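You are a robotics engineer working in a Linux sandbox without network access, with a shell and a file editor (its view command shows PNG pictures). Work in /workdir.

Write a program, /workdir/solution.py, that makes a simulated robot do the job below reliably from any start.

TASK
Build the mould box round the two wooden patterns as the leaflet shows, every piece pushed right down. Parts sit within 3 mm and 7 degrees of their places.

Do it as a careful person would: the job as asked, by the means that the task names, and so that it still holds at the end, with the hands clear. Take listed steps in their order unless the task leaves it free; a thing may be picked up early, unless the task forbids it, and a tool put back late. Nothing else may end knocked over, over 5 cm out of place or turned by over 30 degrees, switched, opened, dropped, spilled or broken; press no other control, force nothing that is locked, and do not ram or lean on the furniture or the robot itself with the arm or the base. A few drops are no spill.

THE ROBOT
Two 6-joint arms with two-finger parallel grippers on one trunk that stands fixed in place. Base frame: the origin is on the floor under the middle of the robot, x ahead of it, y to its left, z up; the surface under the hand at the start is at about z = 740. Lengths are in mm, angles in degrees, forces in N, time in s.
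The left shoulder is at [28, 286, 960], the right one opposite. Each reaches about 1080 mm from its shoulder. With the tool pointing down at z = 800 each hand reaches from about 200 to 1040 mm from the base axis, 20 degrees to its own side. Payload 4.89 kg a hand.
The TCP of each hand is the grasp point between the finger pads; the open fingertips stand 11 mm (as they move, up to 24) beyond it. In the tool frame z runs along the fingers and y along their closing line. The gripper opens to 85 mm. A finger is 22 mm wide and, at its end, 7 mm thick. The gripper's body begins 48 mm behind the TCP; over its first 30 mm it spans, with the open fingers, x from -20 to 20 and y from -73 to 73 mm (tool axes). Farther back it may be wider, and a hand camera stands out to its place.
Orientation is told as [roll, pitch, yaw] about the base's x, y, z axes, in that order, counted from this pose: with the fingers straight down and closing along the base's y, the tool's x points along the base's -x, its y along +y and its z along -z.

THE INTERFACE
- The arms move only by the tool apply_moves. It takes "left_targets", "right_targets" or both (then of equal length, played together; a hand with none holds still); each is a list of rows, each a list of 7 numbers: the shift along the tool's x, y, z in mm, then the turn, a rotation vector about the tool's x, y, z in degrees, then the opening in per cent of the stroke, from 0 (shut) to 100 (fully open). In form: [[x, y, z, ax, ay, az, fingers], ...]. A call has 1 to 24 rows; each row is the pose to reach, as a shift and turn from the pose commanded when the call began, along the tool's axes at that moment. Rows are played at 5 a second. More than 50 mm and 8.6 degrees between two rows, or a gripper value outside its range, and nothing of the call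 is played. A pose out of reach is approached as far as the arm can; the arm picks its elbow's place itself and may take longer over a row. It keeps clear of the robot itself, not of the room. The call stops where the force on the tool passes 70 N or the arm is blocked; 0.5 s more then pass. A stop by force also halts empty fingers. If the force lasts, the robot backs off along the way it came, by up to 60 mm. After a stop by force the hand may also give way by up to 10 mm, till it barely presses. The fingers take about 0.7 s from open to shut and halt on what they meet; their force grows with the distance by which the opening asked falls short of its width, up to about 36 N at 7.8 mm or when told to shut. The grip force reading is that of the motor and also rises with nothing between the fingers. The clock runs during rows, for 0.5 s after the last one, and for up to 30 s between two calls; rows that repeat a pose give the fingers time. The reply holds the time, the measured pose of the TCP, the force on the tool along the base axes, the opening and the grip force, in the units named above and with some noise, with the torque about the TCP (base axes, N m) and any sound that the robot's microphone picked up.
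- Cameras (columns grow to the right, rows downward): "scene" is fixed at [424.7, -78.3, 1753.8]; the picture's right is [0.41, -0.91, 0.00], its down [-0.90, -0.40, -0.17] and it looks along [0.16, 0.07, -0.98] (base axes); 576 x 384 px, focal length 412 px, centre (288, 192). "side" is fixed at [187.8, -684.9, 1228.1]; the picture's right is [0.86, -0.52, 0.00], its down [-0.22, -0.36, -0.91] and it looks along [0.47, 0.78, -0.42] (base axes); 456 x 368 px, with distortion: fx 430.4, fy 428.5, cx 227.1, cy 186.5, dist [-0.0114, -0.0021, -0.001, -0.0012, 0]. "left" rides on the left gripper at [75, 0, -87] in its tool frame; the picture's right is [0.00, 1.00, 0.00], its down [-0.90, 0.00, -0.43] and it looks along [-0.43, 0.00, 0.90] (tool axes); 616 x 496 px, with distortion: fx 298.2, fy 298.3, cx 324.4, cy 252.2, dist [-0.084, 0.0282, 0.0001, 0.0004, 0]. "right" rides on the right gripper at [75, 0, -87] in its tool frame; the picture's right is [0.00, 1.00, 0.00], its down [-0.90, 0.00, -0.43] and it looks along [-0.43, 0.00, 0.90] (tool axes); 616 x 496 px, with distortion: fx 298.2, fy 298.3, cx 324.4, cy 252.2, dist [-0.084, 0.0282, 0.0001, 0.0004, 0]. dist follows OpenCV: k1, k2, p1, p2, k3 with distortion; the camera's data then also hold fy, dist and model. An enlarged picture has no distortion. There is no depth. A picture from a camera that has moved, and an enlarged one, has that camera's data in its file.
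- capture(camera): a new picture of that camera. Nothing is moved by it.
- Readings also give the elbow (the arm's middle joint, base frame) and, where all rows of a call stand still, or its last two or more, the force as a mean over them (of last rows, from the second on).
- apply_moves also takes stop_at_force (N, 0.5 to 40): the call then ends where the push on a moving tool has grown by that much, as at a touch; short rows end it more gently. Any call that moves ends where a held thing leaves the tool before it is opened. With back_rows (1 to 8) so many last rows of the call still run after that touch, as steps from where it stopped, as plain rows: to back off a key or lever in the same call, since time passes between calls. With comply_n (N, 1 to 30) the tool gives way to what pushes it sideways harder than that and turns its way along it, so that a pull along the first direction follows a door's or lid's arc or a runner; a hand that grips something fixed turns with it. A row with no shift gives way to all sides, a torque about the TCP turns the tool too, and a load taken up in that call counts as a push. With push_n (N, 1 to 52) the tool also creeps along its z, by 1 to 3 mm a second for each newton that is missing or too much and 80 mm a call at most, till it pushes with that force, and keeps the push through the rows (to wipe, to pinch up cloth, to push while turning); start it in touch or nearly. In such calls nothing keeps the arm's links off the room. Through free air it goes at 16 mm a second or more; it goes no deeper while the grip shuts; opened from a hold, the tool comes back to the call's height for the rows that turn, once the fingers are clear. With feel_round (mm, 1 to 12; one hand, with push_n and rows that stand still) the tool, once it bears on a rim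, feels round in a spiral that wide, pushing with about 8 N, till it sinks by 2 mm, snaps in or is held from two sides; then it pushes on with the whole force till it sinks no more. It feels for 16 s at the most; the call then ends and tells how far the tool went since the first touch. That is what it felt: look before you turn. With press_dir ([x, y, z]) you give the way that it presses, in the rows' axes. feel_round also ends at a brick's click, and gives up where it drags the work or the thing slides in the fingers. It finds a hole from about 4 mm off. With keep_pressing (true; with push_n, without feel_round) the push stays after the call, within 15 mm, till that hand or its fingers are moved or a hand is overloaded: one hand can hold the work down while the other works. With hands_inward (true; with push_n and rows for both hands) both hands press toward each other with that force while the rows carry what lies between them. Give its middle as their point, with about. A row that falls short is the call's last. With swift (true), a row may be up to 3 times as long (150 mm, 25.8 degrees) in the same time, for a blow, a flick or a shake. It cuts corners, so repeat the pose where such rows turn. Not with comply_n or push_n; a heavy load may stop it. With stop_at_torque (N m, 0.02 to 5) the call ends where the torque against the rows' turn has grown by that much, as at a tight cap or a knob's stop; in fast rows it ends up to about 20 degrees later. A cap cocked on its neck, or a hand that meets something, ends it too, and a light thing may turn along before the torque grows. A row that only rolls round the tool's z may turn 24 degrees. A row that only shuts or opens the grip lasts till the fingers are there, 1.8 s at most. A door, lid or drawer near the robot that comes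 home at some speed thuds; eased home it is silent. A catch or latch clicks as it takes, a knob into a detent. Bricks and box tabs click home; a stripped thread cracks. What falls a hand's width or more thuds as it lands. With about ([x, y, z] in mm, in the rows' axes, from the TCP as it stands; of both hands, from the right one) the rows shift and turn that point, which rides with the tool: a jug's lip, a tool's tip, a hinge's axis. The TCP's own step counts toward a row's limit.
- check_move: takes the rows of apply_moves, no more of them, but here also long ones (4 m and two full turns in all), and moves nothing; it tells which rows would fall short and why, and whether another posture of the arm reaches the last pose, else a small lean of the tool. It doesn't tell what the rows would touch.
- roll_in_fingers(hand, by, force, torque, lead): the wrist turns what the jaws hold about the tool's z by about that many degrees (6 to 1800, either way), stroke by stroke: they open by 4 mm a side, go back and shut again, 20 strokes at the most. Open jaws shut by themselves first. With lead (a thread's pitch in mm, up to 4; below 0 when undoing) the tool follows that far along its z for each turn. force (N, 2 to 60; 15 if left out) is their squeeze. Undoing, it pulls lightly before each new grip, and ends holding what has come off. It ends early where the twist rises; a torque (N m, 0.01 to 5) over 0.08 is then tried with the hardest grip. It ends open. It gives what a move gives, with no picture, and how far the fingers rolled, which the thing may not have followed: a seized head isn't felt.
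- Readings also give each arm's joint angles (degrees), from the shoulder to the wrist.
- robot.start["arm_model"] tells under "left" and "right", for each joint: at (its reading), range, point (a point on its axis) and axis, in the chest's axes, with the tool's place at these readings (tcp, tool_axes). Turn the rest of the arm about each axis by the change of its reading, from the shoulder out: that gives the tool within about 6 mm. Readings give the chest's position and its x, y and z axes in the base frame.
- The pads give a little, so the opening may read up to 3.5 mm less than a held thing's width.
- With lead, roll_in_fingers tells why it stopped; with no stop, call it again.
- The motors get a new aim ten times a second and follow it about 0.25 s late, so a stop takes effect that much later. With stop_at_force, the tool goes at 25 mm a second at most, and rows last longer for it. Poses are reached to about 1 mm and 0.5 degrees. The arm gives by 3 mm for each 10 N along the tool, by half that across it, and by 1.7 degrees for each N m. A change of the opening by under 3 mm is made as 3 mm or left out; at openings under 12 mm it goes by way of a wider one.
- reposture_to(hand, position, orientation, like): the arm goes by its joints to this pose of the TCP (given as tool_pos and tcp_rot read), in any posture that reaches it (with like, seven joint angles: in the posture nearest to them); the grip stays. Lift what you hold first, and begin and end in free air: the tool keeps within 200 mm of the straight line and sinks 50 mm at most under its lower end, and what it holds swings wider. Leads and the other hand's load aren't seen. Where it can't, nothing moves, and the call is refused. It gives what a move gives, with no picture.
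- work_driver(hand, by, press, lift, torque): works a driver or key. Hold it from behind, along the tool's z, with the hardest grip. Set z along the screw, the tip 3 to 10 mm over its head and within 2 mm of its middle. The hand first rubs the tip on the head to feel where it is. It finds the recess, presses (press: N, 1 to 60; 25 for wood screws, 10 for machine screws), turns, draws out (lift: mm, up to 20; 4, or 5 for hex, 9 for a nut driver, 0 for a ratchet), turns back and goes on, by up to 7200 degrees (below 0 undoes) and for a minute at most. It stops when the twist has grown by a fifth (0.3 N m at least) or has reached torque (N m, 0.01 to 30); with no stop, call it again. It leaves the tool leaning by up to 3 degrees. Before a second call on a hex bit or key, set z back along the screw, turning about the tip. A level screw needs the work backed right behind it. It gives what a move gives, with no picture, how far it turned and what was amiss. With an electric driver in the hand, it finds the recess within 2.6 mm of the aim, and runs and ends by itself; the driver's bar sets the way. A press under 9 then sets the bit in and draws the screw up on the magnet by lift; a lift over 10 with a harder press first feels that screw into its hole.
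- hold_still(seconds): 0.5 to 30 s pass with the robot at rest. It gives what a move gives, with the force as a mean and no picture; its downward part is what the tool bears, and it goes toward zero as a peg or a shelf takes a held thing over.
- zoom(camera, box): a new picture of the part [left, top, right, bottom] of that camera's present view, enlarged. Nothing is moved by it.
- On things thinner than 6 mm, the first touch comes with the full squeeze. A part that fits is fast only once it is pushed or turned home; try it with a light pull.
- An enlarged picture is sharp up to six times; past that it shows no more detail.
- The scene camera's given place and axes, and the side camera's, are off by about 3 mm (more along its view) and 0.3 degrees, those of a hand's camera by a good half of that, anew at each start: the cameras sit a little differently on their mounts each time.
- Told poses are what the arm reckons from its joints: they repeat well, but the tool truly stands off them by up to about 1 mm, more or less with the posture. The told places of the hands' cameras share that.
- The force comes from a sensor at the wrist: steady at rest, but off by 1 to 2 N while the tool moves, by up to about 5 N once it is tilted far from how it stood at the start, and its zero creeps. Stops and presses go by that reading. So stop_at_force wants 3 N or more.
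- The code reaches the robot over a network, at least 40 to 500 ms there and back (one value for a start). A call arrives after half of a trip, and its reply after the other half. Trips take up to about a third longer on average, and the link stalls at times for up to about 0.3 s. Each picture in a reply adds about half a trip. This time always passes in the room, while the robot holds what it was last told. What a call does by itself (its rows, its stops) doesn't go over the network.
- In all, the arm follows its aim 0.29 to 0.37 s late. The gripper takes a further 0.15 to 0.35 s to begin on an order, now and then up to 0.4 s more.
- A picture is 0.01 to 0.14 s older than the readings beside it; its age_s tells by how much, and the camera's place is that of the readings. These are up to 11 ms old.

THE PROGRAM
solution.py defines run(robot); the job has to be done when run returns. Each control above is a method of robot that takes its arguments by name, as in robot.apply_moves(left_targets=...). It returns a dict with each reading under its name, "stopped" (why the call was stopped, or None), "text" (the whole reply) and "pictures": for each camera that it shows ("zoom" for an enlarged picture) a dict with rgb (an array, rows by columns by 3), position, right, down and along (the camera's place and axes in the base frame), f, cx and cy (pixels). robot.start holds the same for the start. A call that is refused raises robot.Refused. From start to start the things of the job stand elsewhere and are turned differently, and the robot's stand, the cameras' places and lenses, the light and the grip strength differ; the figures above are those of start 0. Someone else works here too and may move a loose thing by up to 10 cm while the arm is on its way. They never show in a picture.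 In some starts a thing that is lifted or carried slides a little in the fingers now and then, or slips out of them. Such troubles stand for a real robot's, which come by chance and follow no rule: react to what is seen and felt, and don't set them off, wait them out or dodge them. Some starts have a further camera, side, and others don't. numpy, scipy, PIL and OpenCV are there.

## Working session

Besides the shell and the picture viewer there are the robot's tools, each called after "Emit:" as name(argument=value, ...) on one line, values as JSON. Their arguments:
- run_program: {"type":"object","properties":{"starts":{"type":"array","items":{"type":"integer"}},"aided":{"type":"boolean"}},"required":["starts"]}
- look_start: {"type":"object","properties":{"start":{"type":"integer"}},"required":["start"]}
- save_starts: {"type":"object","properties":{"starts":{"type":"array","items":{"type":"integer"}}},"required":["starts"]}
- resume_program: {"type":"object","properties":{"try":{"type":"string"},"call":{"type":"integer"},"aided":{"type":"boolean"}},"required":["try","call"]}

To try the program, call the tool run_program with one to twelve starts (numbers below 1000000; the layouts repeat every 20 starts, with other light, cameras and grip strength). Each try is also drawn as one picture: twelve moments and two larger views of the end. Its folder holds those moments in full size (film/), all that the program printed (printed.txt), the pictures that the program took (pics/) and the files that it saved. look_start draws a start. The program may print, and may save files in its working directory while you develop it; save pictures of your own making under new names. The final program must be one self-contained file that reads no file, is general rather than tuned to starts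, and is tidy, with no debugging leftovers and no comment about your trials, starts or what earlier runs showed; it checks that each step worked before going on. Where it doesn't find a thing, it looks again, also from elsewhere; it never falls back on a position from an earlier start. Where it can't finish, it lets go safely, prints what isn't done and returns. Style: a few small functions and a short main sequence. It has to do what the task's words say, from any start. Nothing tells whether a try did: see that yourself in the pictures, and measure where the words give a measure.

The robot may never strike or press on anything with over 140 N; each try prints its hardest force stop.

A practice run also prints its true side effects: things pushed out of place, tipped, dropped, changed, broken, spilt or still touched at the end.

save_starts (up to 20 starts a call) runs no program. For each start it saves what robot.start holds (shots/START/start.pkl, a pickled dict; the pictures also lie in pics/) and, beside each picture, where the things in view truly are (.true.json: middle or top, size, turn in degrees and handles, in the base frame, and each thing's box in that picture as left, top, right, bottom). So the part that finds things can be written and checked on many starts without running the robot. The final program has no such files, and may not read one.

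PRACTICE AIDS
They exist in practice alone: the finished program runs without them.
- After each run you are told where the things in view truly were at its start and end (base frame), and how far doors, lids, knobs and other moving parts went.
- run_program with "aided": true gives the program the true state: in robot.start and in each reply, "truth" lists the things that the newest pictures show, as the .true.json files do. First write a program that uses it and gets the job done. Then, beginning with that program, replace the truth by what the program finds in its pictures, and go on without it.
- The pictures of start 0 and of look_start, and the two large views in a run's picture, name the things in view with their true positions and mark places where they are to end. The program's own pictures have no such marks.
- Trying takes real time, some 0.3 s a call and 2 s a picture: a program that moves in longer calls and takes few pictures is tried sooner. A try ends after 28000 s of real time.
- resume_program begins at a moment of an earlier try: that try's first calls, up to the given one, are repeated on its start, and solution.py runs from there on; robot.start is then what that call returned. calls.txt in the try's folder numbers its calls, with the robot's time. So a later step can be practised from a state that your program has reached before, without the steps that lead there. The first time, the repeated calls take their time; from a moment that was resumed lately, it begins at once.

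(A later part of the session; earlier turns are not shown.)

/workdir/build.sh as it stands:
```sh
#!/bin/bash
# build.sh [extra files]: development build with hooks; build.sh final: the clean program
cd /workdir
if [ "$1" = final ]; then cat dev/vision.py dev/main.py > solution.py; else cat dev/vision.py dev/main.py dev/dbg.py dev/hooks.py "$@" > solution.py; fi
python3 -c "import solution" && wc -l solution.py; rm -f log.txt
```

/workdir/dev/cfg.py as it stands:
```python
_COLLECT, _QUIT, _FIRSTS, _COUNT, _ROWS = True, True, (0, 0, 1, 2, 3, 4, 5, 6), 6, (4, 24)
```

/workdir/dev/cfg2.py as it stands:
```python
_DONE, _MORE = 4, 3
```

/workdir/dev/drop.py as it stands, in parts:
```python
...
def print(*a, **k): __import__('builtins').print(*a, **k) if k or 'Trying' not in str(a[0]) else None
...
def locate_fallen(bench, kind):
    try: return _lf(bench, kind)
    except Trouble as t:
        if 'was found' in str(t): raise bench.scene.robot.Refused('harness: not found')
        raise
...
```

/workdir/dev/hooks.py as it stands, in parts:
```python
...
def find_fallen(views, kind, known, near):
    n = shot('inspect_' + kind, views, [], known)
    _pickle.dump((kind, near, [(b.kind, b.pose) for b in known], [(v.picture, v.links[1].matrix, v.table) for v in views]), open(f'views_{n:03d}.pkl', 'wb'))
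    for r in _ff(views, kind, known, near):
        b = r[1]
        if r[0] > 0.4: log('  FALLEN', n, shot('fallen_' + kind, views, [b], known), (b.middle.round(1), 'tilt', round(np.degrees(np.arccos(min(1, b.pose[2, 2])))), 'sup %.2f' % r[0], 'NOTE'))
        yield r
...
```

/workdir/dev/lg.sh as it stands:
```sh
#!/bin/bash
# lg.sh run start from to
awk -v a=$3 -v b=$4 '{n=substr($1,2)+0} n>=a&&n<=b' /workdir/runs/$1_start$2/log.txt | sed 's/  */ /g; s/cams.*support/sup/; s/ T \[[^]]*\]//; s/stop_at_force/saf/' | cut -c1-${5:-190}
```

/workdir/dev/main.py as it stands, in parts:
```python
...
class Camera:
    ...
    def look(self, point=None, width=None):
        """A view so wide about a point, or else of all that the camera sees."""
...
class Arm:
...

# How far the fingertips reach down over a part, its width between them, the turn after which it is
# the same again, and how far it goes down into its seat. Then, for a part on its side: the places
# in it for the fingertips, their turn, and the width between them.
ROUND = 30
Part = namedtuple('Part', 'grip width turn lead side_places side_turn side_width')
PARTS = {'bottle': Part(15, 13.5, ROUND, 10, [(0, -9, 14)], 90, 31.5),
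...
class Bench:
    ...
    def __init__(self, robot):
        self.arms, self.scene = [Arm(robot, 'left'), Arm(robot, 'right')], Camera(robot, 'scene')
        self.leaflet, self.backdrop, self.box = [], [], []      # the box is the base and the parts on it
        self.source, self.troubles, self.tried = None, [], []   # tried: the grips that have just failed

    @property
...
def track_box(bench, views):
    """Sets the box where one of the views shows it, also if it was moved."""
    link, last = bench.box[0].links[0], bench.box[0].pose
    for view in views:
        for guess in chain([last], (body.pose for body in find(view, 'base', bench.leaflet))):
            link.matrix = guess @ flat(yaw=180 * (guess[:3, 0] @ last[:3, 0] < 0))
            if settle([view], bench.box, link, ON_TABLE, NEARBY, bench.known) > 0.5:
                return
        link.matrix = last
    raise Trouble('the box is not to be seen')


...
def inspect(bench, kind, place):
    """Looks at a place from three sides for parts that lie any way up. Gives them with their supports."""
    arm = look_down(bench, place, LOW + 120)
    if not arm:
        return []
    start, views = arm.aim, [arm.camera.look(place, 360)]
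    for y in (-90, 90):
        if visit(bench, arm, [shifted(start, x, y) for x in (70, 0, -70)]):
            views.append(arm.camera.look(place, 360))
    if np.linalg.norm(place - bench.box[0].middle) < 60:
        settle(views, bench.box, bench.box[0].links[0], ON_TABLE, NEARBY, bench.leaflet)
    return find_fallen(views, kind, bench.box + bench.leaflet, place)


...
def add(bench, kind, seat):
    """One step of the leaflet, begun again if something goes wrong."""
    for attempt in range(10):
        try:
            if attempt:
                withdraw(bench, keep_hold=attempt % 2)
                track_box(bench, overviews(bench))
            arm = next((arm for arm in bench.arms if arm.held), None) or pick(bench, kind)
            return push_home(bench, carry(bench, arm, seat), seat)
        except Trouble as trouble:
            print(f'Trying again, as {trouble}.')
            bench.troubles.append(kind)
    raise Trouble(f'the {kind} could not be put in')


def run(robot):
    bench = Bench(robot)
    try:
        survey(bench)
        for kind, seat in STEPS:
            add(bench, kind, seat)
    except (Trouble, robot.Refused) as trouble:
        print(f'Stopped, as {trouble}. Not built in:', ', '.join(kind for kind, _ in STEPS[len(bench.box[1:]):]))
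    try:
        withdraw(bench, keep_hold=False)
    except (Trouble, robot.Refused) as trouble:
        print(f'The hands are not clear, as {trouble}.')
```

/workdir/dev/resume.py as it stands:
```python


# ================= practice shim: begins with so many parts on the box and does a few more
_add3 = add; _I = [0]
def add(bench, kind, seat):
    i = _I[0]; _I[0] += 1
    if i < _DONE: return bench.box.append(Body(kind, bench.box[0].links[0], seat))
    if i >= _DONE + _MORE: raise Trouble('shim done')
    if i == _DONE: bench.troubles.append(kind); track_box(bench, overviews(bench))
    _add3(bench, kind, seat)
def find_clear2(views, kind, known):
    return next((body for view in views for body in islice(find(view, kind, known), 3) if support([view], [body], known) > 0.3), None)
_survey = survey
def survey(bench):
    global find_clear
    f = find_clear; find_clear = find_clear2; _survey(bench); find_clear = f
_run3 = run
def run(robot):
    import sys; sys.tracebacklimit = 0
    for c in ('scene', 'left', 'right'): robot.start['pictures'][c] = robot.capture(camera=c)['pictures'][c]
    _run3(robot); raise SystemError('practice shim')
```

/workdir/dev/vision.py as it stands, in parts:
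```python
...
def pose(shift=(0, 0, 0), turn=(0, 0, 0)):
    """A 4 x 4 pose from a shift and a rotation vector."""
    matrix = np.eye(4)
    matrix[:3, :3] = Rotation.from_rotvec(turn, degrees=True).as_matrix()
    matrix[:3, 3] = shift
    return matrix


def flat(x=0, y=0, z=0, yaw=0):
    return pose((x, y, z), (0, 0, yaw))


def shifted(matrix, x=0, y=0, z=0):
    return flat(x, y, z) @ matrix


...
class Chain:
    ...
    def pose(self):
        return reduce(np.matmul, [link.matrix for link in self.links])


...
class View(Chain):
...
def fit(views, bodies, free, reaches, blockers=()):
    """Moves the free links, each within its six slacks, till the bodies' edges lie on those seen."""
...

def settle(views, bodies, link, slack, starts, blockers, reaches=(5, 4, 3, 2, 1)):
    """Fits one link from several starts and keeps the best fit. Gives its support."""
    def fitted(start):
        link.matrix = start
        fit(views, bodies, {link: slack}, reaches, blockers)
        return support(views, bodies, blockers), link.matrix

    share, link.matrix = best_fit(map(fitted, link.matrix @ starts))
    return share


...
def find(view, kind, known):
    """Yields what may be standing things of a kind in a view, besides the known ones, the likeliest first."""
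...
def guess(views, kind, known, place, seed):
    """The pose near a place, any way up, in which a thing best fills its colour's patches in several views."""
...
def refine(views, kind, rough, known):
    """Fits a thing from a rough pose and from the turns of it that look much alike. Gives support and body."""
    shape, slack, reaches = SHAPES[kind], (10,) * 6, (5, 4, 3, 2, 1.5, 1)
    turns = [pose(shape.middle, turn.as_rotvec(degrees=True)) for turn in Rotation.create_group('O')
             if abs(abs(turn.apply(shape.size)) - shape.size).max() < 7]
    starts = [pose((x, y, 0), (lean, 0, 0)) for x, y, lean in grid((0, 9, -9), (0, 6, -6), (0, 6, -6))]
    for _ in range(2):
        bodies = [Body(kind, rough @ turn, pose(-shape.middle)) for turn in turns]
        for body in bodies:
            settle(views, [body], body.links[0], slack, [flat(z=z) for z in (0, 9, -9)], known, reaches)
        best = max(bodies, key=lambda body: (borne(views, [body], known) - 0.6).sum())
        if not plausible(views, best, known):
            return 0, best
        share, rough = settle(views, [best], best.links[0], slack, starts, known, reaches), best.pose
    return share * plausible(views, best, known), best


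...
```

```bash
cd /workdir; grep " take \| took\|TROUBLE\|slide_out\|PICK\|hand_over\|measure\|check" runs/032_start128/log.txt | sed "s/  */ /g; s/, 'NOTE')//; s/array//; s/ [0-9]*s\]/]/; s/base.*hold/hold/; s/part-seat.*support/sup/" | grep -v -e "-- take" | cut -c1-150
```

```text
[3] === PICK cross wall [ 0. 0. 26.]
[43] take right [ 713.83 -232.04 745.89 -0.01 -0.02 178.34] ['cross wall', 'lock']
[44] took 16 [ 713.32 -228.6 743.61 -0.06 -0.06 -178.72] support 0.3 tool [ 714.14 -232.39 885.95 0.11 0.11 -26.83]
[44] TROUBLE in pick the cross wall is no longer there
[89] take right [ 723.01 -232.49 745.71 -0.02 0.01 178.63] ['cross wall', 'lock']
[90] took 30 [ 723. -233.08 745.71 -0.02 0.01 178.48] support 0.7 tool [ 723.3 -232.26 885.51 0.01 0.1 -26.39]
[94] TROUBLE in take the cross wall is not in the fingers
[139] take right [ 718.53 -235.25 746.02 -0.05 0.02 178.41] ['lock']
[140] took 43 [ 718.43 -235.23 743.73 -0.07 -0.02 178.4 ] support 0.71 tool [ 718.4 -235.28 886.22 -0.03 -0.16 -26.7 ]
[152] measure 44 off 115.38 hold [-0.33 -0.29 -0.26 -2.13 -0.71 0.01] sup [0.91 0.87 0.9 0.95]
[156] measure 45 off 75.03 hold [-0.7 -0.2 0.09 -1.77 -0.32 0.06] sup [0.92 0.87 0.89 0.94]
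[163] measure 46 off 1.0 hold [-0.41 -0.15 0.42 -1.35 -0.58 0.19] sup [0.96 0.97 0.93 0.99]
[167] measure 47 off 0.88 hold [ 0.52 0.53 0.4 -0.28 -0.26 0.15] sup [0.92 1. 0.94 1. ]
[167] === PICK cross wall [-60. 0. 26.]
[213] take right [ 719.26 -189.91 758.96 36.13 -0.2 -1.47] ['lock']
[214] took 59 [ 719.43 -188.8 758.85 36.63 0.08 -1.25] support 1.0 tool [ 716.93 -265.1 861.98 36.05 -1.08 -26.55]
[226] measure 60 off 115.56 hold [ 0.32 0.05 0.65 -0.1 -0.57 0.07] sup [0.95 1. 0.91 0.96]
[230] measure 61 off 75.16 hold [-0.6 0.04 0.48 -0.18 -0.3 0.05] sup [0.95 1. 0.91 0.99]
[235] measure 62 off 0.78 hold [-0.66 0.01 0.42 -0.32 -0.26 0.03] sup [0.98 1. 0.94 1. ]
[239] measure 63 off 0.52 hold [ 0.23 0.51 0.21 0.13 -0.09 -0.07] sup [0.96 1. 0.94 0.99]
[239] === PICK cross wall [60. 0. 26.]
[274] take right [476.05 -29.44 742.56 90.05 -0.27 -59.83] ['bar', 'lock', 'lock', 'lock', 'lock']
[275] took 69 [476.69 -29.27 742.64 90.01 -0.04 -59.81] support 0.96 tool [462.94 -76.29 806.89 -0.23 -0.16 -84.72]
[281] -- hand_over NOTE
[289] take left [426.67 -31.81 909.33 45.8 -8.5 111.2 ] ['hand']
[290] took 70 [426.36 -32.32 908.9 45.76 -8.31 111.24] support 1.0 tool [510.27 2.89 998.32 -22.39 39.24 -35.18]
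[304] measure 71 off 115.22 hold [-0.5 -0.1 -0.15 0.02 -0.16 -0.22] sup [0.91 1. 0.91 0.99]
[308] measure 72 off 74.89 hold [-0.62 -0.07 0.32 0.33 -0.28 -0.03] sup [0.94 0.98 0.95 0.99]
[314] measure 73 off 0.92 hold [-0.42 -0.2 0.16 0.02 -0.08 -0.21] sup [0.94 1. 0.94 0.92]
[318] measure 74 off 0.62 hold [ 0.49 -0.52 0.31 -0.45 -0.05 -0.18] sup [0.94 0.99 0.95 0.92]
```

```bash
cd /workdir; dev/lg.sh 032 128 90 96 150; grep FALLEN runs/032_start128/log.txt | sed "s/  */ /g; s/, 'NOTE')//; s/array//" | grep -v "44[0-9]\." | cut -c1-100; dev/lg.sh 032 128 140 146 150
```

```text
[90 236s] took 30 [ 723. -233.08 745.71 -0.02 0.01 178.48] support 0.7 tool [ 723.3 -232.26 885.51 0.01 0.1 -26.39]
[90 236s] -- take 
[91 238s] r 2 {'saf': 8} [723.3, -232.9, 864.1] [-0.1, -0.3, -1.4] F [-0.4, -0.4, -0.1] gap 18.0 
[92 240s] r 1 {'saf': 8} [723.4, -233.0, 835.9] [-0.1, -0.3, -1.4] F [0.0, -0.7, -0.2] gap 18.0 
[93 241s] r 2 [723.2, -233.0, 835.8] [-0.1, -0.3, -1.4] F [0.0, -1.0, -0.4] gap 18.0 
[94 248s] r 2 [723.3, -232.9, 836.4] [0.2, -0.3, -1.5] F [0.3, -0.5, 1.5] gap 11.1 
[94 248s] TROUBLE in take the cross wall is not in the fingers
[94 248s] -- withdraw 
[95 250s] r 2 [723.1, -232.9, 836.1] [0.2, -0.3, -1.5] F [-0.2, -0.6, -0.1] gap 17.1 
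[96 252s] r 1 {'saf': 20} [722.5, -233.0, 881.7] [0.2, -0.3, -1.5] F [-0.3, 0.1, -0.3] gap 17.1 
[35 88s] FALLEN 10 12 (([ 717.5, -234.1, 780.6]), 'tilt', 6, 'sup 0.67'
[35 91s] FALLEN 10 13 (([ 718.8, -207.6, 784.3]), 'tilt', 45, 'sup 0.88'
[81 204s] FALLEN 24 26 (([ 717.4, -234.3, 780.2]), 'tilt', 6, 'sup 0.66'
[81 207s] FALLEN 24 27 (([ 718.7, -207.7, 783.9]), 'tilt', 45, 'sup 0.90'
[131 327s] FALLEN 38 40 (([ 718. , -233.3, 780.2]), 'tilt', 3, 'sup 0.69'
[131 331s] FALLEN 38 41 (([ 719.1, -206.7, 784.9]), 'tilt', 42, 'sup 0.88'
[205 567s] FALLEN 55 57 (([ 718.5, -221.5, 781. ]), 'tilt', 15, 'sup 0.52'
[205 569s] FALLEN 55 58 (([ 718.6, -210.5, 787.2]), 'tilt', 36, 'sup 0.96'
[140 351s] took 43 [ 718.43 -235.23 743.73 -0.07 -0.02 178.4 ] support 0.71 tool [ 718.4 -235.28 886.22 -0.03 -0.16 -26.7 ]
[140 351s] -- take 
[141 353s] r 2 {'saf': 8} [718.3, -235.2, 863.8] [0.0, 0.2, -1.8] F [0.0, -1.0, -1.0] gap 18.0 
[142 354s] r 1 {'saf': 8} [718.5, -235.2, 835.8] [0.0, 0.2, -1.3] F [-0.2, -0.8, -0.6] gap 18.0 
[143 355s] r 2 [718.5, -235.2, 836.0] [0.0, 0.2, -1.3] F [-0.2, -0.6, -0.7] gap 18.0 
[144 364s] r 2 [718.2, -235.1, 836.9] [0.4, 0.2, -1.3] F [-0.3, 0.5, 1.7] gap 9.9 
[144 364s] -- carry 
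[145 367s] r 2 {'saf': 25} [718.3, -235.7, 855.8] [0.0, 0.2, -1.3] F [0.1, -0.6, -1.6] gap 6.0 
[146 369s] r 6 [718.3, -235.6, 970.7] [0.0, 0.2, -1.3] F [0.1, -0.7, -1.4] gap 6.0 
```

```bash
cd /workdir; echo "_DONE, _MORE = 8, 1" > dev/cfg2.py; ./build.sh dev/resume.py dev/cfg2.py
```

```text
1302 solution.py
```

Emit:
resume_program(try="026_start124", call=562)

```text
start 124: the program crashed; ended at 1000 s after 73 calls; force stops 0; side effects: none; picture: runs/033_start124/film.png
truly, at the start (base frame, mm): mould box base middle [482.0, 98.0, 758.0], turned 13.0 degrees; bottle pattern middle [265.0, 333.0, 770.0], turned -81.0 degrees; skittle pattern middle [346.0, 369.0, 770.0], turned -118.0 degrees; long wall middle [523.0, 318.0, 785.0], turned -77.0 degrees; long wall middle [570.0, 329.0, 785.0], turned -77.0 degrees; cross wall middle [530.0, -134.0, 781.0], turned 3.0 degrees; cross wall middle [532.0, -180.0, 781.0], turned 3.0 degrees; cross wall middle [534.0, -226.0, 781.0], turned 3.0 degrees; hold-down bar middle [357.0, -116.0, 751.0], turned 110.0 degrees; corner lock middle [491.0, -51.0, 751.0], turned -108.0 degrees; corner lock middle [278.0, 110.0, 751.0], turned 120.0 degrees; corner lock middle [451.0, -283.0, 751.0], turned 8.0 degrees; corner lock middle [444.0, -64.0, 751.0], turned 168.0 degrees; long wall rack middle [546.0, 324.0, 751.0], turned -77.0 degrees; cross wall rack middle [532.0, -180.0, 751.0], turned -87.0 degrees; leaflet middle [808.0, 32.0, 873.0], turned -83.0 degrees
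truly, at the end (base frame, mm): mould box base middle [484.0, 96.0, 758.0], turned 15.0 degrees; bottle pattern middle [513.0, 104.0, 796.0], turned -73.0 degrees; skittle pattern middle [455.0, 89.0, 796.0], turned -119.0 degrees; long wall middle [476.0, 128.0, 797.0], turned 15.0 degrees; long wall middle [493.0, 65.0, 798.0], turned 15.0 degrees; cross wall middle [485.0, 97.0, 802.0], turned 105.0 degrees; cross wall middle [543.0, 111.0, 801.0], turned 106.0 degrees; cross wall middle [427.0, 81.0, 802.0], turned -75.0 degrees; hold-down bar middle [485.0, 96.0, 838.0], turned -165.0 degrees; corner lock middle [571.0, -71.0, 751.0], turned -37.0 degrees; corner lock middle [552.0, 80.0, 835.0], turned 105.0 degrees; corner lock middle [451.0, -283.0, 751.0], turned 8.0 degrees; corner lock middle [483.0, -157.0, 751.0], turned 147.0 degrees; long wall rack middle [546.0, 324.0, 751.0], turned -77.0 degrees
Trying again, as the lock had to be slid clear.
Stopped, as shim done. Not built in: lock, lock, lock
SystemError: practice shim
```

```bash
cd /workdir; dev/lg.sh 033 124 10 73 170 | grep -v "gap 8[45]\|refined\|found" | head -50
```

```text
[13 1196s] FALLEN 3 5 (array([569.6, -72.3, 750.9]), 'tilt', 2, 'sup 0.98', 'NOTE')
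[13 1213s] FALLEN 3 7 (array([535.7, 76.7, 842.7]), 'tilt', 35, 'sup 0.91', 'NOTE')
[18 1236s] -- slide_out NOTE
[20 1245s] l 11 [507.2, 70.8, 904.7] [0.0, 0.3, -59.9] F [-1.0, -0.7, 0.1] gap 0.0 
[21 1248s] l 14 {'saf': 4} [507.1, 70.9, 864.1] [0.0, 0.4, -59.8] F [-0.8, -0.6, -0.3] gap 0.0 
[22 1256s] l 18 {'saf': 15} [532.3, 76.2, 864.5] [-0.2, 0.3, -60.0] F [-0.6, -0.4, -0.3] gap 0.0 STOP row 10 (left hand): force 
[23 1261s] l 2 [531.5, 75.8, 865.0] [-0.2, 0.3, -60.0] F [-2.5, -1.4, 1.5] gap 5.9 
[24 1265s] l 1 {'saf': 20} [532.0, 75.8, 909.4] [-0.1, 0.2, -60.0] F [-0.5, -0.5, -1.1] gap 5.9 
[24 1265s] TROUBLE in pick the lock had to be slid clear
[24 1265s] -- withdraw 
[25 1266s] l 2 [532.0, 75.8, 909.5] [-0.1, 0.2, -60.0] F [-0.7, -0.3, -0.9] gap 11.9 
[26 1267s] l 1 {'saf': 20} [531.9, 76.1, 954.3] [-0.1, 0.2, -60.0] F [-1.1, -0.4, -0.7] gap 11.9 
[27 1268s] l 1 [531.9, 76.1, 954.3] [-0.1, 0.2, -60.0] F [-1.0, -0.3, -0.9] gap 11.9 
[29 1272s] -- pick 
[29 1272s] -- locate_fallen 
[39 1292s] FALLEN 11 13 (array([569.4, -72.2, 750.9]), 'tilt', 1, 'sup 0.96', 'NOTE')
[39 1308s] FALLEN 11 15 (array([550.5, 80.6, 835.8]), 'tilt', 1, 'sup 0.96', 'NOTE')
[46 1336s] l 13 [551.4, 81.4, 911.6] [-0.6, -0.5, -73.9] F [-0.7, -1.1, 0.0] gap 36.4 
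[46 1336s] take left [550.41 80.45 824.77 -0.42 -0.55 -74.3 ] ['lock', 'lock']
[47 1336s] took 18 [551.89 82.38 824.58 -0.62 -0.75 -73.64] support 1.0 tool [551.1 81.41 911.78 -0.64 0.35 -49.1 ]
[47 1336s] -- take 
[48 1338s] l 2 {'saf': 8} [552.3, 83.4, 889.6] [-0.6, -0.4, -73.9] F [-0.7, -0.9, 0.2] gap 36.4 
[49 1339s] l 1 {'saf': 8} [552.3, 83.5, 861.0] [-0.8, -0.9, -73.4] F [-0.8, -0.9, 0.0] gap 36.4 
[50 1340s] l 2 [552.4, 83.6, 861.8] [-0.8, -0.9, -73.4] F [-0.9, -0.8, 0.1] gap 36.4 
[51 1343s] l 2 [552.3, 83.6, 862.0] [-0.8, -0.9, -73.4] F [-1.4, -1.0, 0.4] gap 24.1 
[51 1343s] -- carry 
[53 1353s] -- push_home 
[55 1356s] measure 19 off 1.79 base [ 483.84 99.18 740.71 0.29 -0.26 -164.86] hold [-0.44 0.13 -1.16 -0.06 0.39 0.18] part-seat [ 0.53 1.23 -1.11 -0.59 -0.23 1.63] sup [0
[55 1356s] insert home [550.64 83.54 863.12 -0.2 -0.69 -75.03]
[56 1363s] l 1 {'saf': 20} [551.6, 83.4, 864.2] [-0.1, -0.7, -74.9] F [-0.4, -1.2, -0.7] gap 24.1 
[57 1366s] l 2 {'saf': 12} [550.8, 83.5, 862.1] [-0.3, -0.8, -75.0] F [-2.8, -0.9, 5.3] gap 24.1 
[58 1371s] l 5 {'saf': 28} [550.7, 82.6, 860.8] [-0.1, -1.1, -75.1] F [-7.3, -0.6, 31.9] gap 24.1 
[60 1373s] measure 20 off 1.22 base [ 483.66 97.18 740.47 0.09 -0.2 -164.97] hold [ 1.15 0.17 0.03 -0.13 -0.85 0.09] part-seat [ 0.47 0.78 -0.81 -0.03 -1.85 -0.05] sup [0
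[61 1380s] l 2 [551.1, 82.6, 860.9] [-0.1, -1.1, -75.0] F [-0.8, -0.7, -0.1] gap 30.8 
[62 1381s] l 1 {'saf': 20} [550.9, 83.3, 891.4] [0.2, -0.6, -75.0] F [-0.8, -0.8, -0.6] gap 31.1 
[64 1383s] measure 21 off 1.03 base [ 484.72 97.3 740.31 0.06 -0.18 -164.99] hold [-0.21 1.01 0.1 0.25 -0.78 1.12] part-seat [-0.21 1.01 0.1 0.25 -0.78 1.12] sup [0.97 1.
[64 1383s] -- withdraw 
[65 1385s] l 2 [550.9, 83.3, 891.3] [0.2, -0.6, -75.0] F [-0.8, -0.8, -0.8] gap 38.1 
[66 1386s] l 1 {'saf': 20} [550.3, 84.8, 936.4] [0.1, -0.6, -75.0] F [-1.2, -0.5, -0.2] gap 38.1 
[67 1387s] l 1 [550.3, 84.8, 936.5] [0.2, -0.6, -75.0] F [-1.2, -0.4, -0.4] gap 38.1 
[70 1392s] end
```

```bash
cd /workdir; python3 - <<'E'
v=open('dev/vision.py').read(); m=open('dev/main.py').read()
def rep(s,a,b,n=1):
    assert s.count(a)==n,(s.count(a),a); return s.replace(a,b)
v=rep(v,"def settle(views, bodies, link, slack, starts, blockers","def settle(views, bodies, link, slack, nudges, blockers")
v=rep(v,"Fits one link from several starts and keeps the best fit.","Fits one link, nudged in several ways, and keeps the best fit.")
v=rep(v,"""    def fitted(start):
        link.matrix = start
""","""    def fitted(nudged):
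        link.matrix = nudged
""")
v=rep(v,"link.matrix @ starts","link.matrix @ nudges")
v=rep(v,"    starts = [pose((x, y, 0)","    nudges = [pose((x, y, 0)")
v=rep(v,"slack, starts, known, reaches","slack, nudges, known, reaches")
m=rep(m,"""        for guess in chain([last], (body.pose for body in find(view, 'base', bench.leaflet))):
            link.matrix = guess @ flat(yaw=180 * (guess[:3, 0] @ last[:3, 0] < 0))""","""        for rough in chain([last], (body.pose for body in find(view, 'base', bench.leaflet))):
            link.matrix = rough @ flat(yaw=180 * (rough[:3, 0] @ last[:3, 0] < 0))""")
m=rep(m,"""    start, views = arm.aim, [arm.camera.look(place, 360)]""","""    above, views = arm.aim, [arm.camera.look(place, 360)]""")
m=rep(m,"[shifted(start, x, y) for x","[shifted(above, x, y) for x")
m=rep(m,"""        self.arms, self.scene = [Arm(robot, 'left'), Arm(robot, 'right')], Camera(robot, 'scene')
        self.leaflet, self.backdrop, self.box = [], [], []      # the box is the base and the parts on it
        self.source, self.troubles, self.tried = None, [], []   # tried: the grips that have just failed
""","""        self.robot, self.scene = robot, Camera(robot, 'scene')
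        self.arms = [Arm(robot, 'left'), Arm(robot, 'right')]
        self.leaflet, self.backdrop = [], []
        self.box = []           # the base and the parts on it
        self.source = None      # where the held part was taken from
        self.troubles = []      # the kinds of part that gave trouble, and so may have fallen
        self.tried = []         # the grips that have just failed
""")
m=rep(m,"""        except Trouble as trouble:
            print(f'Trying again""","""        except (Trouble, bench.robot.Refused) as trouble:
            print(f'Trying again""")
m=rep(m,"""    except (Trouble, robot.Refused) as trouble:
        print(f'Stopped""","""    except Exception as trouble:
        print(f'Stopped""")
m=rep(m,"""# How far the fingertips reach down over a part, its width between them, the turn after which it is
# the same again, and how far it goes down into its seat. Then, for a part on its side: the places
# in it for the fingertips, their turn, and the width between them.
ROUND = 30
""","""ROUND = 30      # the step between the turns that are tried for a round part

# How far the fingertips reach down over a part, its width between them, the turn after which it is
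# the same again, and how far it goes down into its seat. Then, for a part on its side: the places
# in it for the fingertips, their turn, and the width between them.
""")
open('dev/vision.py','w').write(v); open('dev/main.py','w').write(m)
d=open('dev/drop.py').read().replace("raise bench.scene.robot.Refused('harness: not found')","raise ValueError('harness: not found')"); open('dev/drop.py','w').write(d)
E
./build.sh final; awk 'length>120{print FILENAME":"FNR": "length}' solution.py; python3 -m pyflakes solution.py 2>&1 | head; python3 - <<'E'
import ast,re
s=open('/workdir/solution.py').read(); t=ast.parse(s)
for n in ast.walk(t):
    if isinstance(n,(ast.FunctionDef,ast.ClassDef)) and len(re.findall(r'\b'+n.name+r'\b',s))<2: print('unused',n.name)
    if isinstance(n,ast.FunctionDef) and n.end_lineno-n.lineno>20: print('long',n.name,n.end_lineno-n.lineno+1)
for n in t.body:
    if isinstance(n,ast.Assign):
        for x in ast.walk(n.targets[0]):
            if isinstance(x,ast.Name) and len(re.findall(r'\b'+x.id+r'\b',s))<2: print('unused',x.id)
    if isinstance(n,(ast.Import,ast.ImportFrom)):
        for a in n.names:
            if len(re.findall(r'\b'+(a.asname or a.name)+r'\b',s))<2: print('unused',a.name)
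E
grep -n "start" solution.py
cp dev/main.py dev/main_v5.py; cp dev/vision.py dev/vision_v5.py
echo "_COLLECT, _QUIT, _FIRSTS, _COUNT, _ROWS = True, True, (0, 0, 1, 2, 3, 5, 6, 7), 5, (2, 14)" > dev/cfg.py; ./build.sh dev/drop.py dev/cfg.py
```

```text
1192 solution.py
python3.13: No module named pyflakes
long hand_over 23
unused run
45:def between(start, end):
47:    step = np.linalg.inv(start) @ end
567:        picture = robot.start['pictures'][name]
586:        self.note(robot.start)
1346 solution.py
```

Emit:
run_program(starts=[212,213,214,215,216,217,218,219,220,221], aided=true)

```text
start 212: the program crashed; ended at 4203 s after 2021 calls; force stops 0; side effects: mb bar on the floor; picture: runs/034_start212/film.png
truly, at the start (base frame, mm): mould box base middle [486.0, 8.0, 758.0], turned 85.0 degrees; bottle pattern middle [531.0, 162.0, 770.0], turned -50.0 degrees; skittle pattern middle [535.0, 286.0, 770.0], turned 23.0 degrees; long wall middle [639.0, 282.0, 785.0], turned -117.0 degrees; long wall middle [681.0, 260.0, 785.0], turned -117.0 degrees; cross wall middle [599.0, -137.0, 781.0], turned -5.0 degrees; cross wall middle [595.0, -182.0, 781.0], turned -5.0 degrees; cross wall middle [591.0, -228.0, 781.0], turned -5.0 degrees; hold-down bar middle [450.0, 233.0, 751.0], turned 86.0 degrees; corner lock middle [697.0, -157.0, 751.0], turned -154.0 degrees; corner lock middle [692.0, -276.0, 751.0], turned 137.0 degrees; corner lock middle [711.0, 82.0, 751.0], turned 123.0 degrees; corner lock middle [567.0, -305.0, 751.0], turned 1.0 degrees; cross wall rack middle [595.0, -182.0, 751.0], turned -95.0 degrees; long wall rack middle [660.0, 271.0, 751.0], turned -117.0 degrees; leaflet middle [878.0, 116.0, 873.0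], turned -95.0 degrees
truly, at the end (base frame, mm): mould box base middle [486.0, 7.0, 758.0], turned 85.0 degrees; bottle pattern middle [489.0, 37.0, 796.0], turned -65.0 degrees; skittle pattern middle [484.0, -23.0, 796.0], turned 39.0 degrees; long wall middle [454.0, 10.0, 797.0], turned 85.0 degrees; long wall middle [520.0, 5.0, 797.0], turned 86.0 degrees; cross wall middle [482.0, -53.0, 801.0], turned -5.0 degrees; cross wall middle [487.0, 7.0, 801.0], turned -5.0 degrees; cross wall middle [492.0, 67.0, 802.0], turned -4.0 degrees; hold-down bar middle [233.0, 355.0, 8.0], turned 62.0 degrees; corner lock middle [697.0, -157.0, 751.0], turned -154.0 degrees; corner lock middle [692.0, -276.0, 751.0], turned 137.0 degrees; corner lock middle [711.0, 82.0, 751.0], turned 123.0 degrees; corner lock middle [567.0, -305.0, 751.0], turned 1.0 degrees
Stopped, as the bar could not be put in. Not built in: bar, lock, lock, lock, lock
SystemError: practice harness

start 213: the program crashed; ended at 1149 s after 695 calls; force stops 0; side effects: none; picture: runs/034_start213/film.png
truly, at the start (base frame, mm): mould box base middle [554.0, 52.0, 758.0], turned 138.0 degrees; bottle pattern middle [348.0, 126.0, 770.0], turned -60.0 degrees; skittle pattern middle [331.0, 317.0, 770.0], turned 87.0 degrees; long wall middle [506.0, 334.0, 785.0], turned -104.0 degrees; long wall middle [553.0, 323.0, 785.0], turned -104.0 degrees; cross wall middle [618.0, -128.0, 781.0], turned -8.0 degrees; cross wall middle [612.0, -174.0, 781.0], turned -8.0 degrees; cross wall middle [606.0, -219.0, 781.0], turned -8.0 degrees; hold-down bar middle [322.0, 47.0, 751.0], turned 12.0 degrees; corner lock middle [517.0, -214.0, 751.0], turned 124.0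 degrees; corner lock middle [286.0, -21.0, 751.0], turned 166.0 degrees; corner lock middle [328.0, -224.0, 751.0], turned 83.0 degrees; corner lock middle [378.0, -121.0, 751.0], turned -14.0 degrees; cross wall rack middle [612.0, -174.0, 751.0], turned -98.0 degrees; folding rule middle [835.0, -442.0, 757.0], turned -86.0 degrees; long wall rack middle [529.0, 328.0, 751.0], turned -104.0 degrees
truly, at the end (base frame, mm): mould box base middle [554.0, 52.0, 758.0], turned 138.0 degrees; bottle pattern middle [532.0, 72.0, 796.0], turned -44.0 degrees; skittle pattern middle [576.0, 32.0, 796.0], turned 90.0 degrees; long wall middle [576.0, 77.0, 797.0], turned -42.0 degrees; long wall middle [532.0, 28.0, 797.0], turned 138.0 degrees; cross wall middle [598.0, 12.0, 801.0], turned 47.0 degrees; cross wall middle [554.0, 52.0, 801.0], turned 48.0 degrees; cross wall middle [509.0, 93.0, 801.0], turned 48.0 degrees; hold-down bar middle [554.0, 52.0, 837.0], turned -42.0 degrees; corner lock middle [517.0, -214.0, 751.0], turned 124.0 degrees; corner lock middle [286.0, -21.0, 751.0], turned 166.0 degrees; corner lock middle [328.0, -224.0, 751.0], turned 83.0 degrees; corner lock middle [378.0, -121.0, 751.0], turned -14.0 degrees; long wall rack middle [529.0, 328.0, 751.0], turned -104.0 degrees
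Stopped, as harness done. Not built in: lock, lock, lock, lock
SystemError: practice harness

start 214: the program crashed; ended at 1607 s after 808 calls; force stops 0; side effects: none; picture: runs/034_start214/film.png
truly, at the start (base frame, mm): mould box base middle [481.0, -3.0, 758.0], turned 89.0 degrees; bottle pattern middle [475.0, 208.0, 770.0], turned -178.0 degrees; skittle pattern middle [461.0, 385.0, 770.0], turned 58.0 degrees; long wall middle [568.0, 212.0, 785.0], turned -76.0 degrees; long wall middle [614.0, 223.0, 785.0], turned -76.0 degrees; cross wall middle [463.0, -169.0, 781.0], turned -20.0 degrees; cross wall middle [447.0, -212.0, 781.0], turned -20.0 degrees; cross wall middle [432.0, -255.0, 781.0], turned -20.0 degrees; hold-down bar middle [348.0, 209.0, 751.0], turned -132.0 degrees; corner lock middle [618.0, 19.0, 751.0], turned -97.0 degrees; corner lock middle [486.0, -378.0, 751.0], turned -30.0 degrees; corner lock middle [604.0, -70.0, 751.0], turned 177.0 degrees; corner lock middle [624.0, -217.0, 751.0], turned 2.0 degrees; long wall rack middle [591.0, 217.0, 751.0], turned -76.0 degrees; leaflet middle [785.0, -17.0, 873.0], turned -97.0 degrees; cross wall rack middle [447.0, -212.0, 751.0], turned -110.0 degrees
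truly, at the end (base frame, mm): mould box base middle [481.0, -3.0, 758.0], turned 89.0 degrees; bottle pattern middle [481.0, 27.0, 796.0], turned 164.0 degrees; skittle pattern middle [481.0, -34.0, 796.0], turned 71.0 degrees; long wall middle [514.0, -4.0, 797.0], turned -91.0 degrees; long wall middle [449.0, -3.0, 797.0], turned -91.0 degrees; cross wall middle [483.0, 57.0, 801.0], turned -1.0 degrees; cross wall middle [480.0, -63.0, 801.0], turned -1.0 degrees; cross wall middle [481.0, -3.0, 801.0], turned -1.0 degrees; hold-down bar middle [482.0, -3.0, 837.0], turned 89.0 degrees; corner lock middle [516.0, 56.0, 835.0], turned -91.0 degrees; corner lock middle [447.0, -63.0, 835.0], turned 89.0 degrees; corner lock middle [513.0, -65.0, 835.0], turned 179.0 degrees; corner lock middle [450.0, 57.0, 835.0], turned 89.0 degrees
SystemError: practice harness

start 215: the program crashed; ended at 972 s after 598 calls; force stops 0; side effects: none; picture: runs/034_start215/film.png
truly, at the start (base frame, mm): mould box base middle [608.0, -16.0, 758.0], turned -61.0 degrees; bottle pattern middle [484.0, 162.0, 770.0], turned 23.0 degrees; skittle pattern middle [402.0, 244.0, 770.0], turned -157.0 degrees; long wall middle [569.0, 258.0, 785.0], turned -103.0 degrees; long wall middle [615.0, 247.0, 785.0], turned -103.0 degrees; cross wall middle [634.0, -191.0, 781.0], turned -2.0 degrees; cross wall middle [632.0, -237.0, 781.0], turned -2.0 degrees; cross wall middle [631.0, -283.0, 781.0], turned -2.0 degrees; hold-down bar middle [471.0, 310.0, 751.0], turned -88.0 degrees; corner lock middle [378.0, -171.0, 751.0], turned 149.0 degrees; corner lock middle [516.0, -258.0, 751.0], turned -123.0 degrees; corner lock middle [516.0, -204.0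, 751.0], turned -71.0 degrees; corner lock middle [644.0, -375.0, 751.0], turned 138.0 degrees; long wall rack middle [592.0, 253.0, 751.0], turned -103.0 degrees; leaflet middle [880.0, 12.0, 873.0], turned -84.0 degrees; cross wall rack middle [632.0, -237.0, 751.0], turned -92.0 degrees
truly, at the end (base frame, mm): mould box base middle [608.0, -16.0, 758.0], turned -61.0 degrees; bottle pattern middle [594.0, 10.0, 796.0], turned 6.0 degrees; skittle pattern middle [623.0, -43.0, 796.0], turned -77.0 degrees; long wall middle [579.0, -32.0, 797.0], turned -62.0 degrees; long wall middle [637.0, -1.0, 797.0], turned -61.0 degrees; cross wall middle [634.0, -192.0, 781.0], turned -2.0 degrees; cross wall middle [608.0, -17.0, 801.0], turned 28.0 degrees; cross wall middle [617.0, -150.0, 768.0], turned 0.0 degrees; hold-down bar middle [471.0, 310.0, 751.0], turned -88.0 degrees; corner lock middle [378.0, -171.0, 751.0], turned 149.0 degrees; corner lock middle [516.0, -258.0, 751.0], turned -123.0 degrees; corner lock middle [516.0, -204.0, 751.0], turned -71.0 degrees; corner lock middle [644.0, -375.0, 751.0], turned 138.0 degrees
Stopped, as harness done. Not built in: cross wall, cross wall, bar, lock, lock, lock, lock
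SystemError: practice harness

start 216: the program crashed; ended at 1222 s after 674 calls; force stops 0; side effects: none; picture: runs/034_start216/film.png
truly, at the start (base frame, mm): mould box base middle [735.0, 62.0, 758.0], turned 95.0 degrees; bottle pattern middle [583.0, 153.0, 770.0], turned -40.0 degrees; skittle pattern middle [493.0, 162.0, 770.0], turned -10.0 degrees; long wall middle [635.0, 284.0, 785.0], turned -56.0 degrees; long wall middle [675.0, 311.0, 785.0], turned -56.0 degrees; cross wall middle [666.0, -173.0, 781.0], turned -25.0 degrees; cross wall middle [647.0, -214.0, 781.0], turned -25.0 degrees; cross wall middle [627.0, -256.0, 781.0], turned -25.0 degrees; hold-down bar middle [569.0, -38.0, 751.0], turned -112.0 degrees; corner lock middle [804.0, -196.0, 751.0], turned 153.0 degrees; corner lock middle [553.0, 90.0, 751.0], turned -122.0 degrees; corner lock middle [478.0, -69.0, 751.0], turned -122.0 degrees; corner lock middle [803.0, -295.0, 751.0], turned -135.0 degrees; long wall rack middle [655.0, 297.0, 751.0], turned -56.0 degrees; cross wall rack middle [647.0, -214.0, 751.0], turned -115.0 degrees
truly, at the end (base frame, mm): mould box base middle [736.0, 62.0, 758.0], turned 96.0 degrees; bottle pattern middle [733.0, 92.0, 796.0], turned -35.0 degrees; skittle pattern middle [739.0, 32.0, 796.0], turned -10.0 degrees; long wall middle [704.0, 59.0, 797.0], turned -84.0 degrees; long wall middle [769.0, 66.0, 797.0], turned -84.0 degrees; cross wall middle [736.0, 62.0, 801.0], turned 6.0 degrees; cross wall middle [730.0, 123.0, 801.0], turned 6.0 degrees; cross wall middle [742.0, 3.0, 801.0], turned -174.0 degrees; hold-down bar middle [736.0, 62.0, 837.0], turned -84.0 degrees; corner lock middle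 [804.0, -196.0, 751.0], turned 153.0 degrees; corner lock middle [553.0, 90.0, 751.0], turned -122.0 degrees; corner lock middle [478.0, -69.0, 751.0], turned -122.0 degrees; corner lock middle [803.0, -295.0, 751.0], turned -135.0 degrees
Stopped, as harness done. Not built in: lock, lock, lock, lock
SystemError: practice harness

start 217: the program crashed; ended at 1169 s after 616 calls; force stops 0; side effects: none; picture: runs/034_start217/film.png
truly, at the start (base frame, mm): mould box base middle [607.0, -22.0, 758.0], turned 92.0 degrees; bottle pattern middle [351.0, 173.0, 770.0], turned 139.0 degrees; skittle pattern middle [481.0, 187.0, 770.0], turned -137.0 degrees; long wall middle [593.0, 263.0, 785.0], turned -80.0 degrees; long wall middle [640.0, 272.0, 785.0], turned -80.0 degrees; cross wall middle [560.0, -224.0, 781.0], turned -15.0 degrees; cross wall middle [548.0, -268.0, 781.0], turned -15.0 degrees; cross wall middle [536.0, -313.0, 781.0], turned -15.0 degrees; hold-down bar middle [316.0, 299.0, 751.0], turned 75.0 degrees; corner lock middle [484.0, -168.0, 751.0], turned 123.0 degrees; corner lock middle [393.0, -127.0, 751.0], turned -104.0 degrees; corner lock middle [477.0, -23.0, 751.0], turned 70.0 degrees; corner lock middle [647.0, -220.0, 751.0], turned 88.0 degrees; cross wall rack middle [548.0, -268.0, 751.0], turned -105.0 degrees; long wall rack middle [616.0, 268.0, 751.0], turned -80.0 degrees; leaflet middle [824.0, -29.0, 873.0], turned -80.0 degrees
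truly, at the end (base frame, mm): mould box base middle [607.0, -22.0, 758.0], turned 92.0 degrees; bottle pattern middle [607.0, 8.0, 796.0], turned 133.0 degrees; skittle pattern middle [608.0, -52.0, 796.0], turned -12.0 degrees; long wall middle [640.0, -22.0, 797.0], turned -88.0 degrees; long wall middle [575.0, -23.0, 797.0], turned -88.0 degrees; cross wall middle [586.0, -110.0, 801.0], turned -3.0 degrees; cross wall middle [548.0, -268.0, 781.0], turned -15.0 degrees; cross wall middle [536.0, -313.0, 781.0], turned -15.0 degrees; hold-down bar middle [316.0, 299.0, 751.0], turned 75.0 degrees; corner lock middle [484.0, -168.0, 751.0], turned 123.0 degrees; corner lock middle [393.0, -127.0, 751.0], turned -104.0 degrees; corner lock middle [477.0, -23.0, 751.0], turned 70.0 degrees; corner lock middle [647.0, -220.0, 751.0], turned 88.0 degrees
Stopped, as the cross wall could not be put in. Not built in: cross wall, cross wall, cross wall, bar, lock, lock, lock, lock
SystemError: practice harness

start 218: the program crashed; ended at 1300 s after 780 calls; force stops 0; side effects: none; picture: runs/034_start218/film.png
truly, at the start (base frame, mm): mould box base middle [516.0, -11.0, 758.0], turned 179.0 degrees; bottle pattern middle [346.0, 112.0, 770.0], turned 98.0 degrees; skittle pattern middle [323.0, 202.0, 770.0], turned 113.0 degrees; long wall middle [560.0, 205.0, 785.0], turned -91.0 degrees; long wall middle [608.0, 204.0, 785.0], turned -91.0 degrees; cross wall middle [536.0, -272.0, 781.0], turned 26.0 degrees; cross wall middle [556.0, -314.0, 781.0], turned 26.0 degrees; cross wall middle [576.0, -355.0, 781.0], turned 26.0 degrees; hold-down bar middle [302.0, -46.0, 751.0], turned -98.0 degrees; corner lock middle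 [453.0, -281.0, 751.0], turned -75.0 degrees; corner lock middle [363.0, -11.0, 751.0], turned 96.0 degrees; corner lock middle [426.0, -384.0, 751.0], turned 39.0 degrees; corner lock middle [493.0, -155.0, 751.0], turned 171.0 degrees; cross wall rack middle [556.0, -314.0, 751.0], turned -64.0 degrees; long wall rack middle [584.0, 204.0, 751.0], turned -91.0 degrees; leaflet middle [793.0, -36.0, 873.0], turned -90.0 degrees
truly, at the end (base frame, mm): mould box base middle [516.0, -11.0, 758.0], turned 179.0 degrees; bottle pattern middle [486.0, -10.0, 796.0], turned 96.0 degrees; skittle pattern middle [546.0, -12.0, 796.0], turned 94.0 degrees; long wall middle [516.0, 22.0, 797.0], turned -1.0 degrees; long wall middle [515.0, -43.0, 797.0], turned -1.0 degrees; cross wall middle [455.0, -9.0, 801.0], turned 88.0 degrees; cross wall middle [576.0, -12.0, 801.0], turned -92.0 degrees; cross wall middle [516.0, -11.0, 801.0], turned 88.0 degrees; hold-down bar middle [516.0, -10.0, 837.0], turned -2.0 degrees; corner lock middle [453.0, -281.0, 751.0], turned -75.0 degrees; corner lock middle [343.0, -3.0, 751.0], turned 83.0 degrees; corner lock middle [426.0, -384.0, 751.0], turned 39.0 degrees; corner lock middle [477.0, -123.0, 751.0], turned -166.0 degrees; cross wall rack middle [556.0, -310.0, 751.0], turned -63.0 degrees
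Stopped, as harness done. Not built in: lock, lock, lock, lock
SystemError: practice harness

start 219: the program crashed; ended at 1895 s after 1089 calls; force stops 0; side effects: none; picture: runs/034_start219/film.png
truly, at the start (base frame, mm): mould box base middle [720.0, 21.0, 758.0], turned 179.0 degrees; bottle pattern middle [572.0, 244.0, 770.0], turned 22.0 degrees; skittle pattern middle [575.0, 382.0, 770.0], turned -11.0 degrees; long wall middle [745.0, 321.0, 785.0], turned -82.0 degrees; long wall middle [793.0, 328.0, 785.0], turned -82.0 degrees; cross wall middle [742.0, -146.0, 781.0], turned -3.0 degrees; cross wall middle [740.0, -191.0, 781.0], turned -3.0 degrees; cross wall middle [737.0, -237.0, 781.0], turned -3.0 degrees; hold-down bar middle [719.0, 192.0, 751.0], turned 160.0 degrees; corner lock middle [757.0, -315.0, 751.0], turned -133.0 degrees; corner lock middle [609.0, -153.0, 751.0], turned -63.0 degrees; corner lock middle [558.0, -127.0, 751.0], turned 118.0 degrees; corner lock middle [538.0, 16.0, 751.0], turned -104.0 degrees; cross wall rack middle [740.0, -191.0, 751.0], turned -93.0 degrees; long wall rack middle [769.0, 325.0, 751.0], turned -82.0 degrees
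truly, at the end (base frame, mm): mould box base middle [721.0, 23.0, 758.0], turned 179.0 degrees; bottle pattern middle [691.0, 23.0, 796.0], turned 7.0 degrees; skittle pattern middle [751.0, 22.0, 796.0], turned -9.0 degrees; long wall middle [720.0, -10.0, 797.0], turned -1.0 degrees; long wall middle [721.0, 56.0, 797.0], turned -1.0 degrees; cross wall middle [660.0, 24.0, 801.0], turned 89.0 degrees; cross wall middle [781.0, 22.0, 801.0], turned 89.0 degrees; cross wall middle [721.0, 22.0, 801.0], turned 89.0 degrees; hold-down bar middle [720.0, 22.0, 837.0], turned 179.0 degrees; corner lock middle [767.0, -326.0, 751.0], turned -108.0 degrees; corner lock middle [636.0, -274.0, 752.0], turned 83.0 degrees; corner lock middle [661.0, 57.0, 835.0], turned 179.0 degrees; corner lock middle [659.0, -9.0, 835.0], turned 89.0 degrees
Stopped, as harness done. Not built in: lock, lock
SystemError: practice harness

start 220: the program crashed; ended at 1497 s after 838 calls; force stops 0; side effects: none; picture: runs/034_start220/film.png
truly, at the start (base frame, mm): mould box base middle [640.0, 27.0, 758.0], turned -84.0 degrees; bottle pattern middle [468.0, 259.0, 770.0], turned -3.0 degrees; skittle pattern middle [570.0, 216.0, 770.0], turned -24.0 degrees; long wall middle [661.0, 267.0, 785.0], turned -60.0 degrees; long wall middle [703.0, 290.0, 785.0], turned -60.0 degrees; cross wall middle [660.0, -202.0, 781.0], turned 35.0 degrees; cross wall middle [687.0, -240.0, 781.0], turned 35.0 degrees; cross wall middle [713.0, -278.0, 781.0], turned 35.0 degrees; hold-down bar middle [449.0, 121.0, 751.0], turned 25.0 degrees; corner lock middle [516.0, -76.0, 751.0], turned 41.0 degrees; corner lock middle [557.0, -171.0, 751.0], turned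 24.0 degrees; corner lock middle [488.0, 3.0, 751.0], turned -56.0 degrees; corner lock middle [478.0, -223.0, 751.0], turned -82.0 degrees; long wall rack middle [682.0, 278.0, 751.0], turned -60.0 degrees; cross wall rack middle [687.0, -240.0, 751.0], turned -55.0 degrees
truly, at the end (base frame, mm): mould box base middle [640.0, 27.0, 758.0], turned -84.0 degrees; bottle pattern middle [637.0, 57.0, 796.0], turned -36.0 degrees; skittle pattern middle [644.0, -3.0, 796.0], turned -12.0 degrees; long wall middle [608.0, 23.0, 797.0], turned -84.0 degrees; long wall middle [673.0, 30.0, 797.0], turned -84.0 degrees; cross wall middle [678.0, -228.0, 768.0], turned 34.0 degrees; cross wall middle [714.0, -276.0, 765.0], turned 34.0 degrees; cross wall middle [640.0, 27.0, 801.0], turned 6.0 degrees; hold-down bar middle [449.0, 121.0, 751.0], turned 25.0 degrees; corner lock middle [516.0, -76.0, 751.0], turned 41.0 degrees; corner lock middle [557.0, -171.0, 751.0], turned 24.0 degrees; corner lock middle [488.0, 3.0, 751.0], turned -56.0 degrees; corner lock middle [478.0, -223.0, 751.0], turned -82.0 degrees
Stopped, as harness: not found. Not built in: cross wall, cross wall, bar, lock, lock, lock, lock
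SystemError: practice harness

start 221: the program crashed; ended at 1462 s after 733 calls; force stops 0; side effects: none; picture: runs/034_start221/film.png
truly, at the start (base frame, mm): mould box base middle [543.0, 18.0, 758.0], turned 5.0 degrees; bottle pattern middle [316.0, 109.0, 770.0], turned -19.0 degrees; skittle pattern middle [376.0, 231.0, 770.0], turned -117.0 degrees; long wall middle [498.0, 258.0, 785.0], turned -105.0 degrees; long wall middle [544.0, 245.0, 785.0], turned -105.0 degrees; cross wall middle [455.0, -131.0, 781.0], turned -28.0 degrees; cross wall middle [433.0, -171.0, 781.0], turned -28.0 degrees; cross wall middle [412.0, -212.0, 781.0], turned -28.0 degrees; hold-down bar middle [317.0, -48.0, 751.0], turned -180.0 degrees; corner lock middle [565.0, -330.0, 751.0], turned 146.0 degrees; corner lock middle [452.0, -307.0, 751.0], turned -132.0 degrees; corner lock middle [563.0, -129.0, 751.0], turned -102.0 degrees; corner lock middle [358.0, -350.0, 751.0], turned -119.0 degrees; leaflet middle [808.0, 28.0, 873.0], turned -84.0 degrees; cross wall rack middle [433.0, -171.0, 751.0], turned -118.0 degrees; long wall rack middle [521.0, 252.0, 751.0], turned -105.0 degrees
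truly, at the end (base frame, mm): mould box base middle [543.0, 18.0, 758.0], turned 5.0 degrees; bottle pattern middle [573.0, 20.0, 796.0], turned -8.0 degrees; skittle pattern middle [513.0, 16.0, 796.0], turned -115.0 degrees; long wall middle [546.0, -14.0, 797.0], turned 5.0 degrees; long wall middle [540.0, 51.0, 797.0], turned 5.0 degrees; cross wall middle [483.0, 13.0, 801.0], turned 95.0 degrees; cross wall middle [602.0, 24.0, 801.0], turned 95.0 degrees; cross wall middle [543.0, 18.0, 801.0], turned 95.0 degrees; hold-down bar middle [543.0, 18.0, 837.0], turned 5.0 degrees; corner lock middle [605.0, -8.0, 835.0], turned -175.0 degrees; corner lock middle [452.0, -307.0, 751.0], turned -132.0 degrees; corner lock middle [600.0, 56.0, 835.0], turned 5.0 degrees; corner lock middle [358.0, -350.0, 751.0], turned -119.0 degrees
Stopped, as harness done. Not built in: lock, lock
SystemError: practice harness
```

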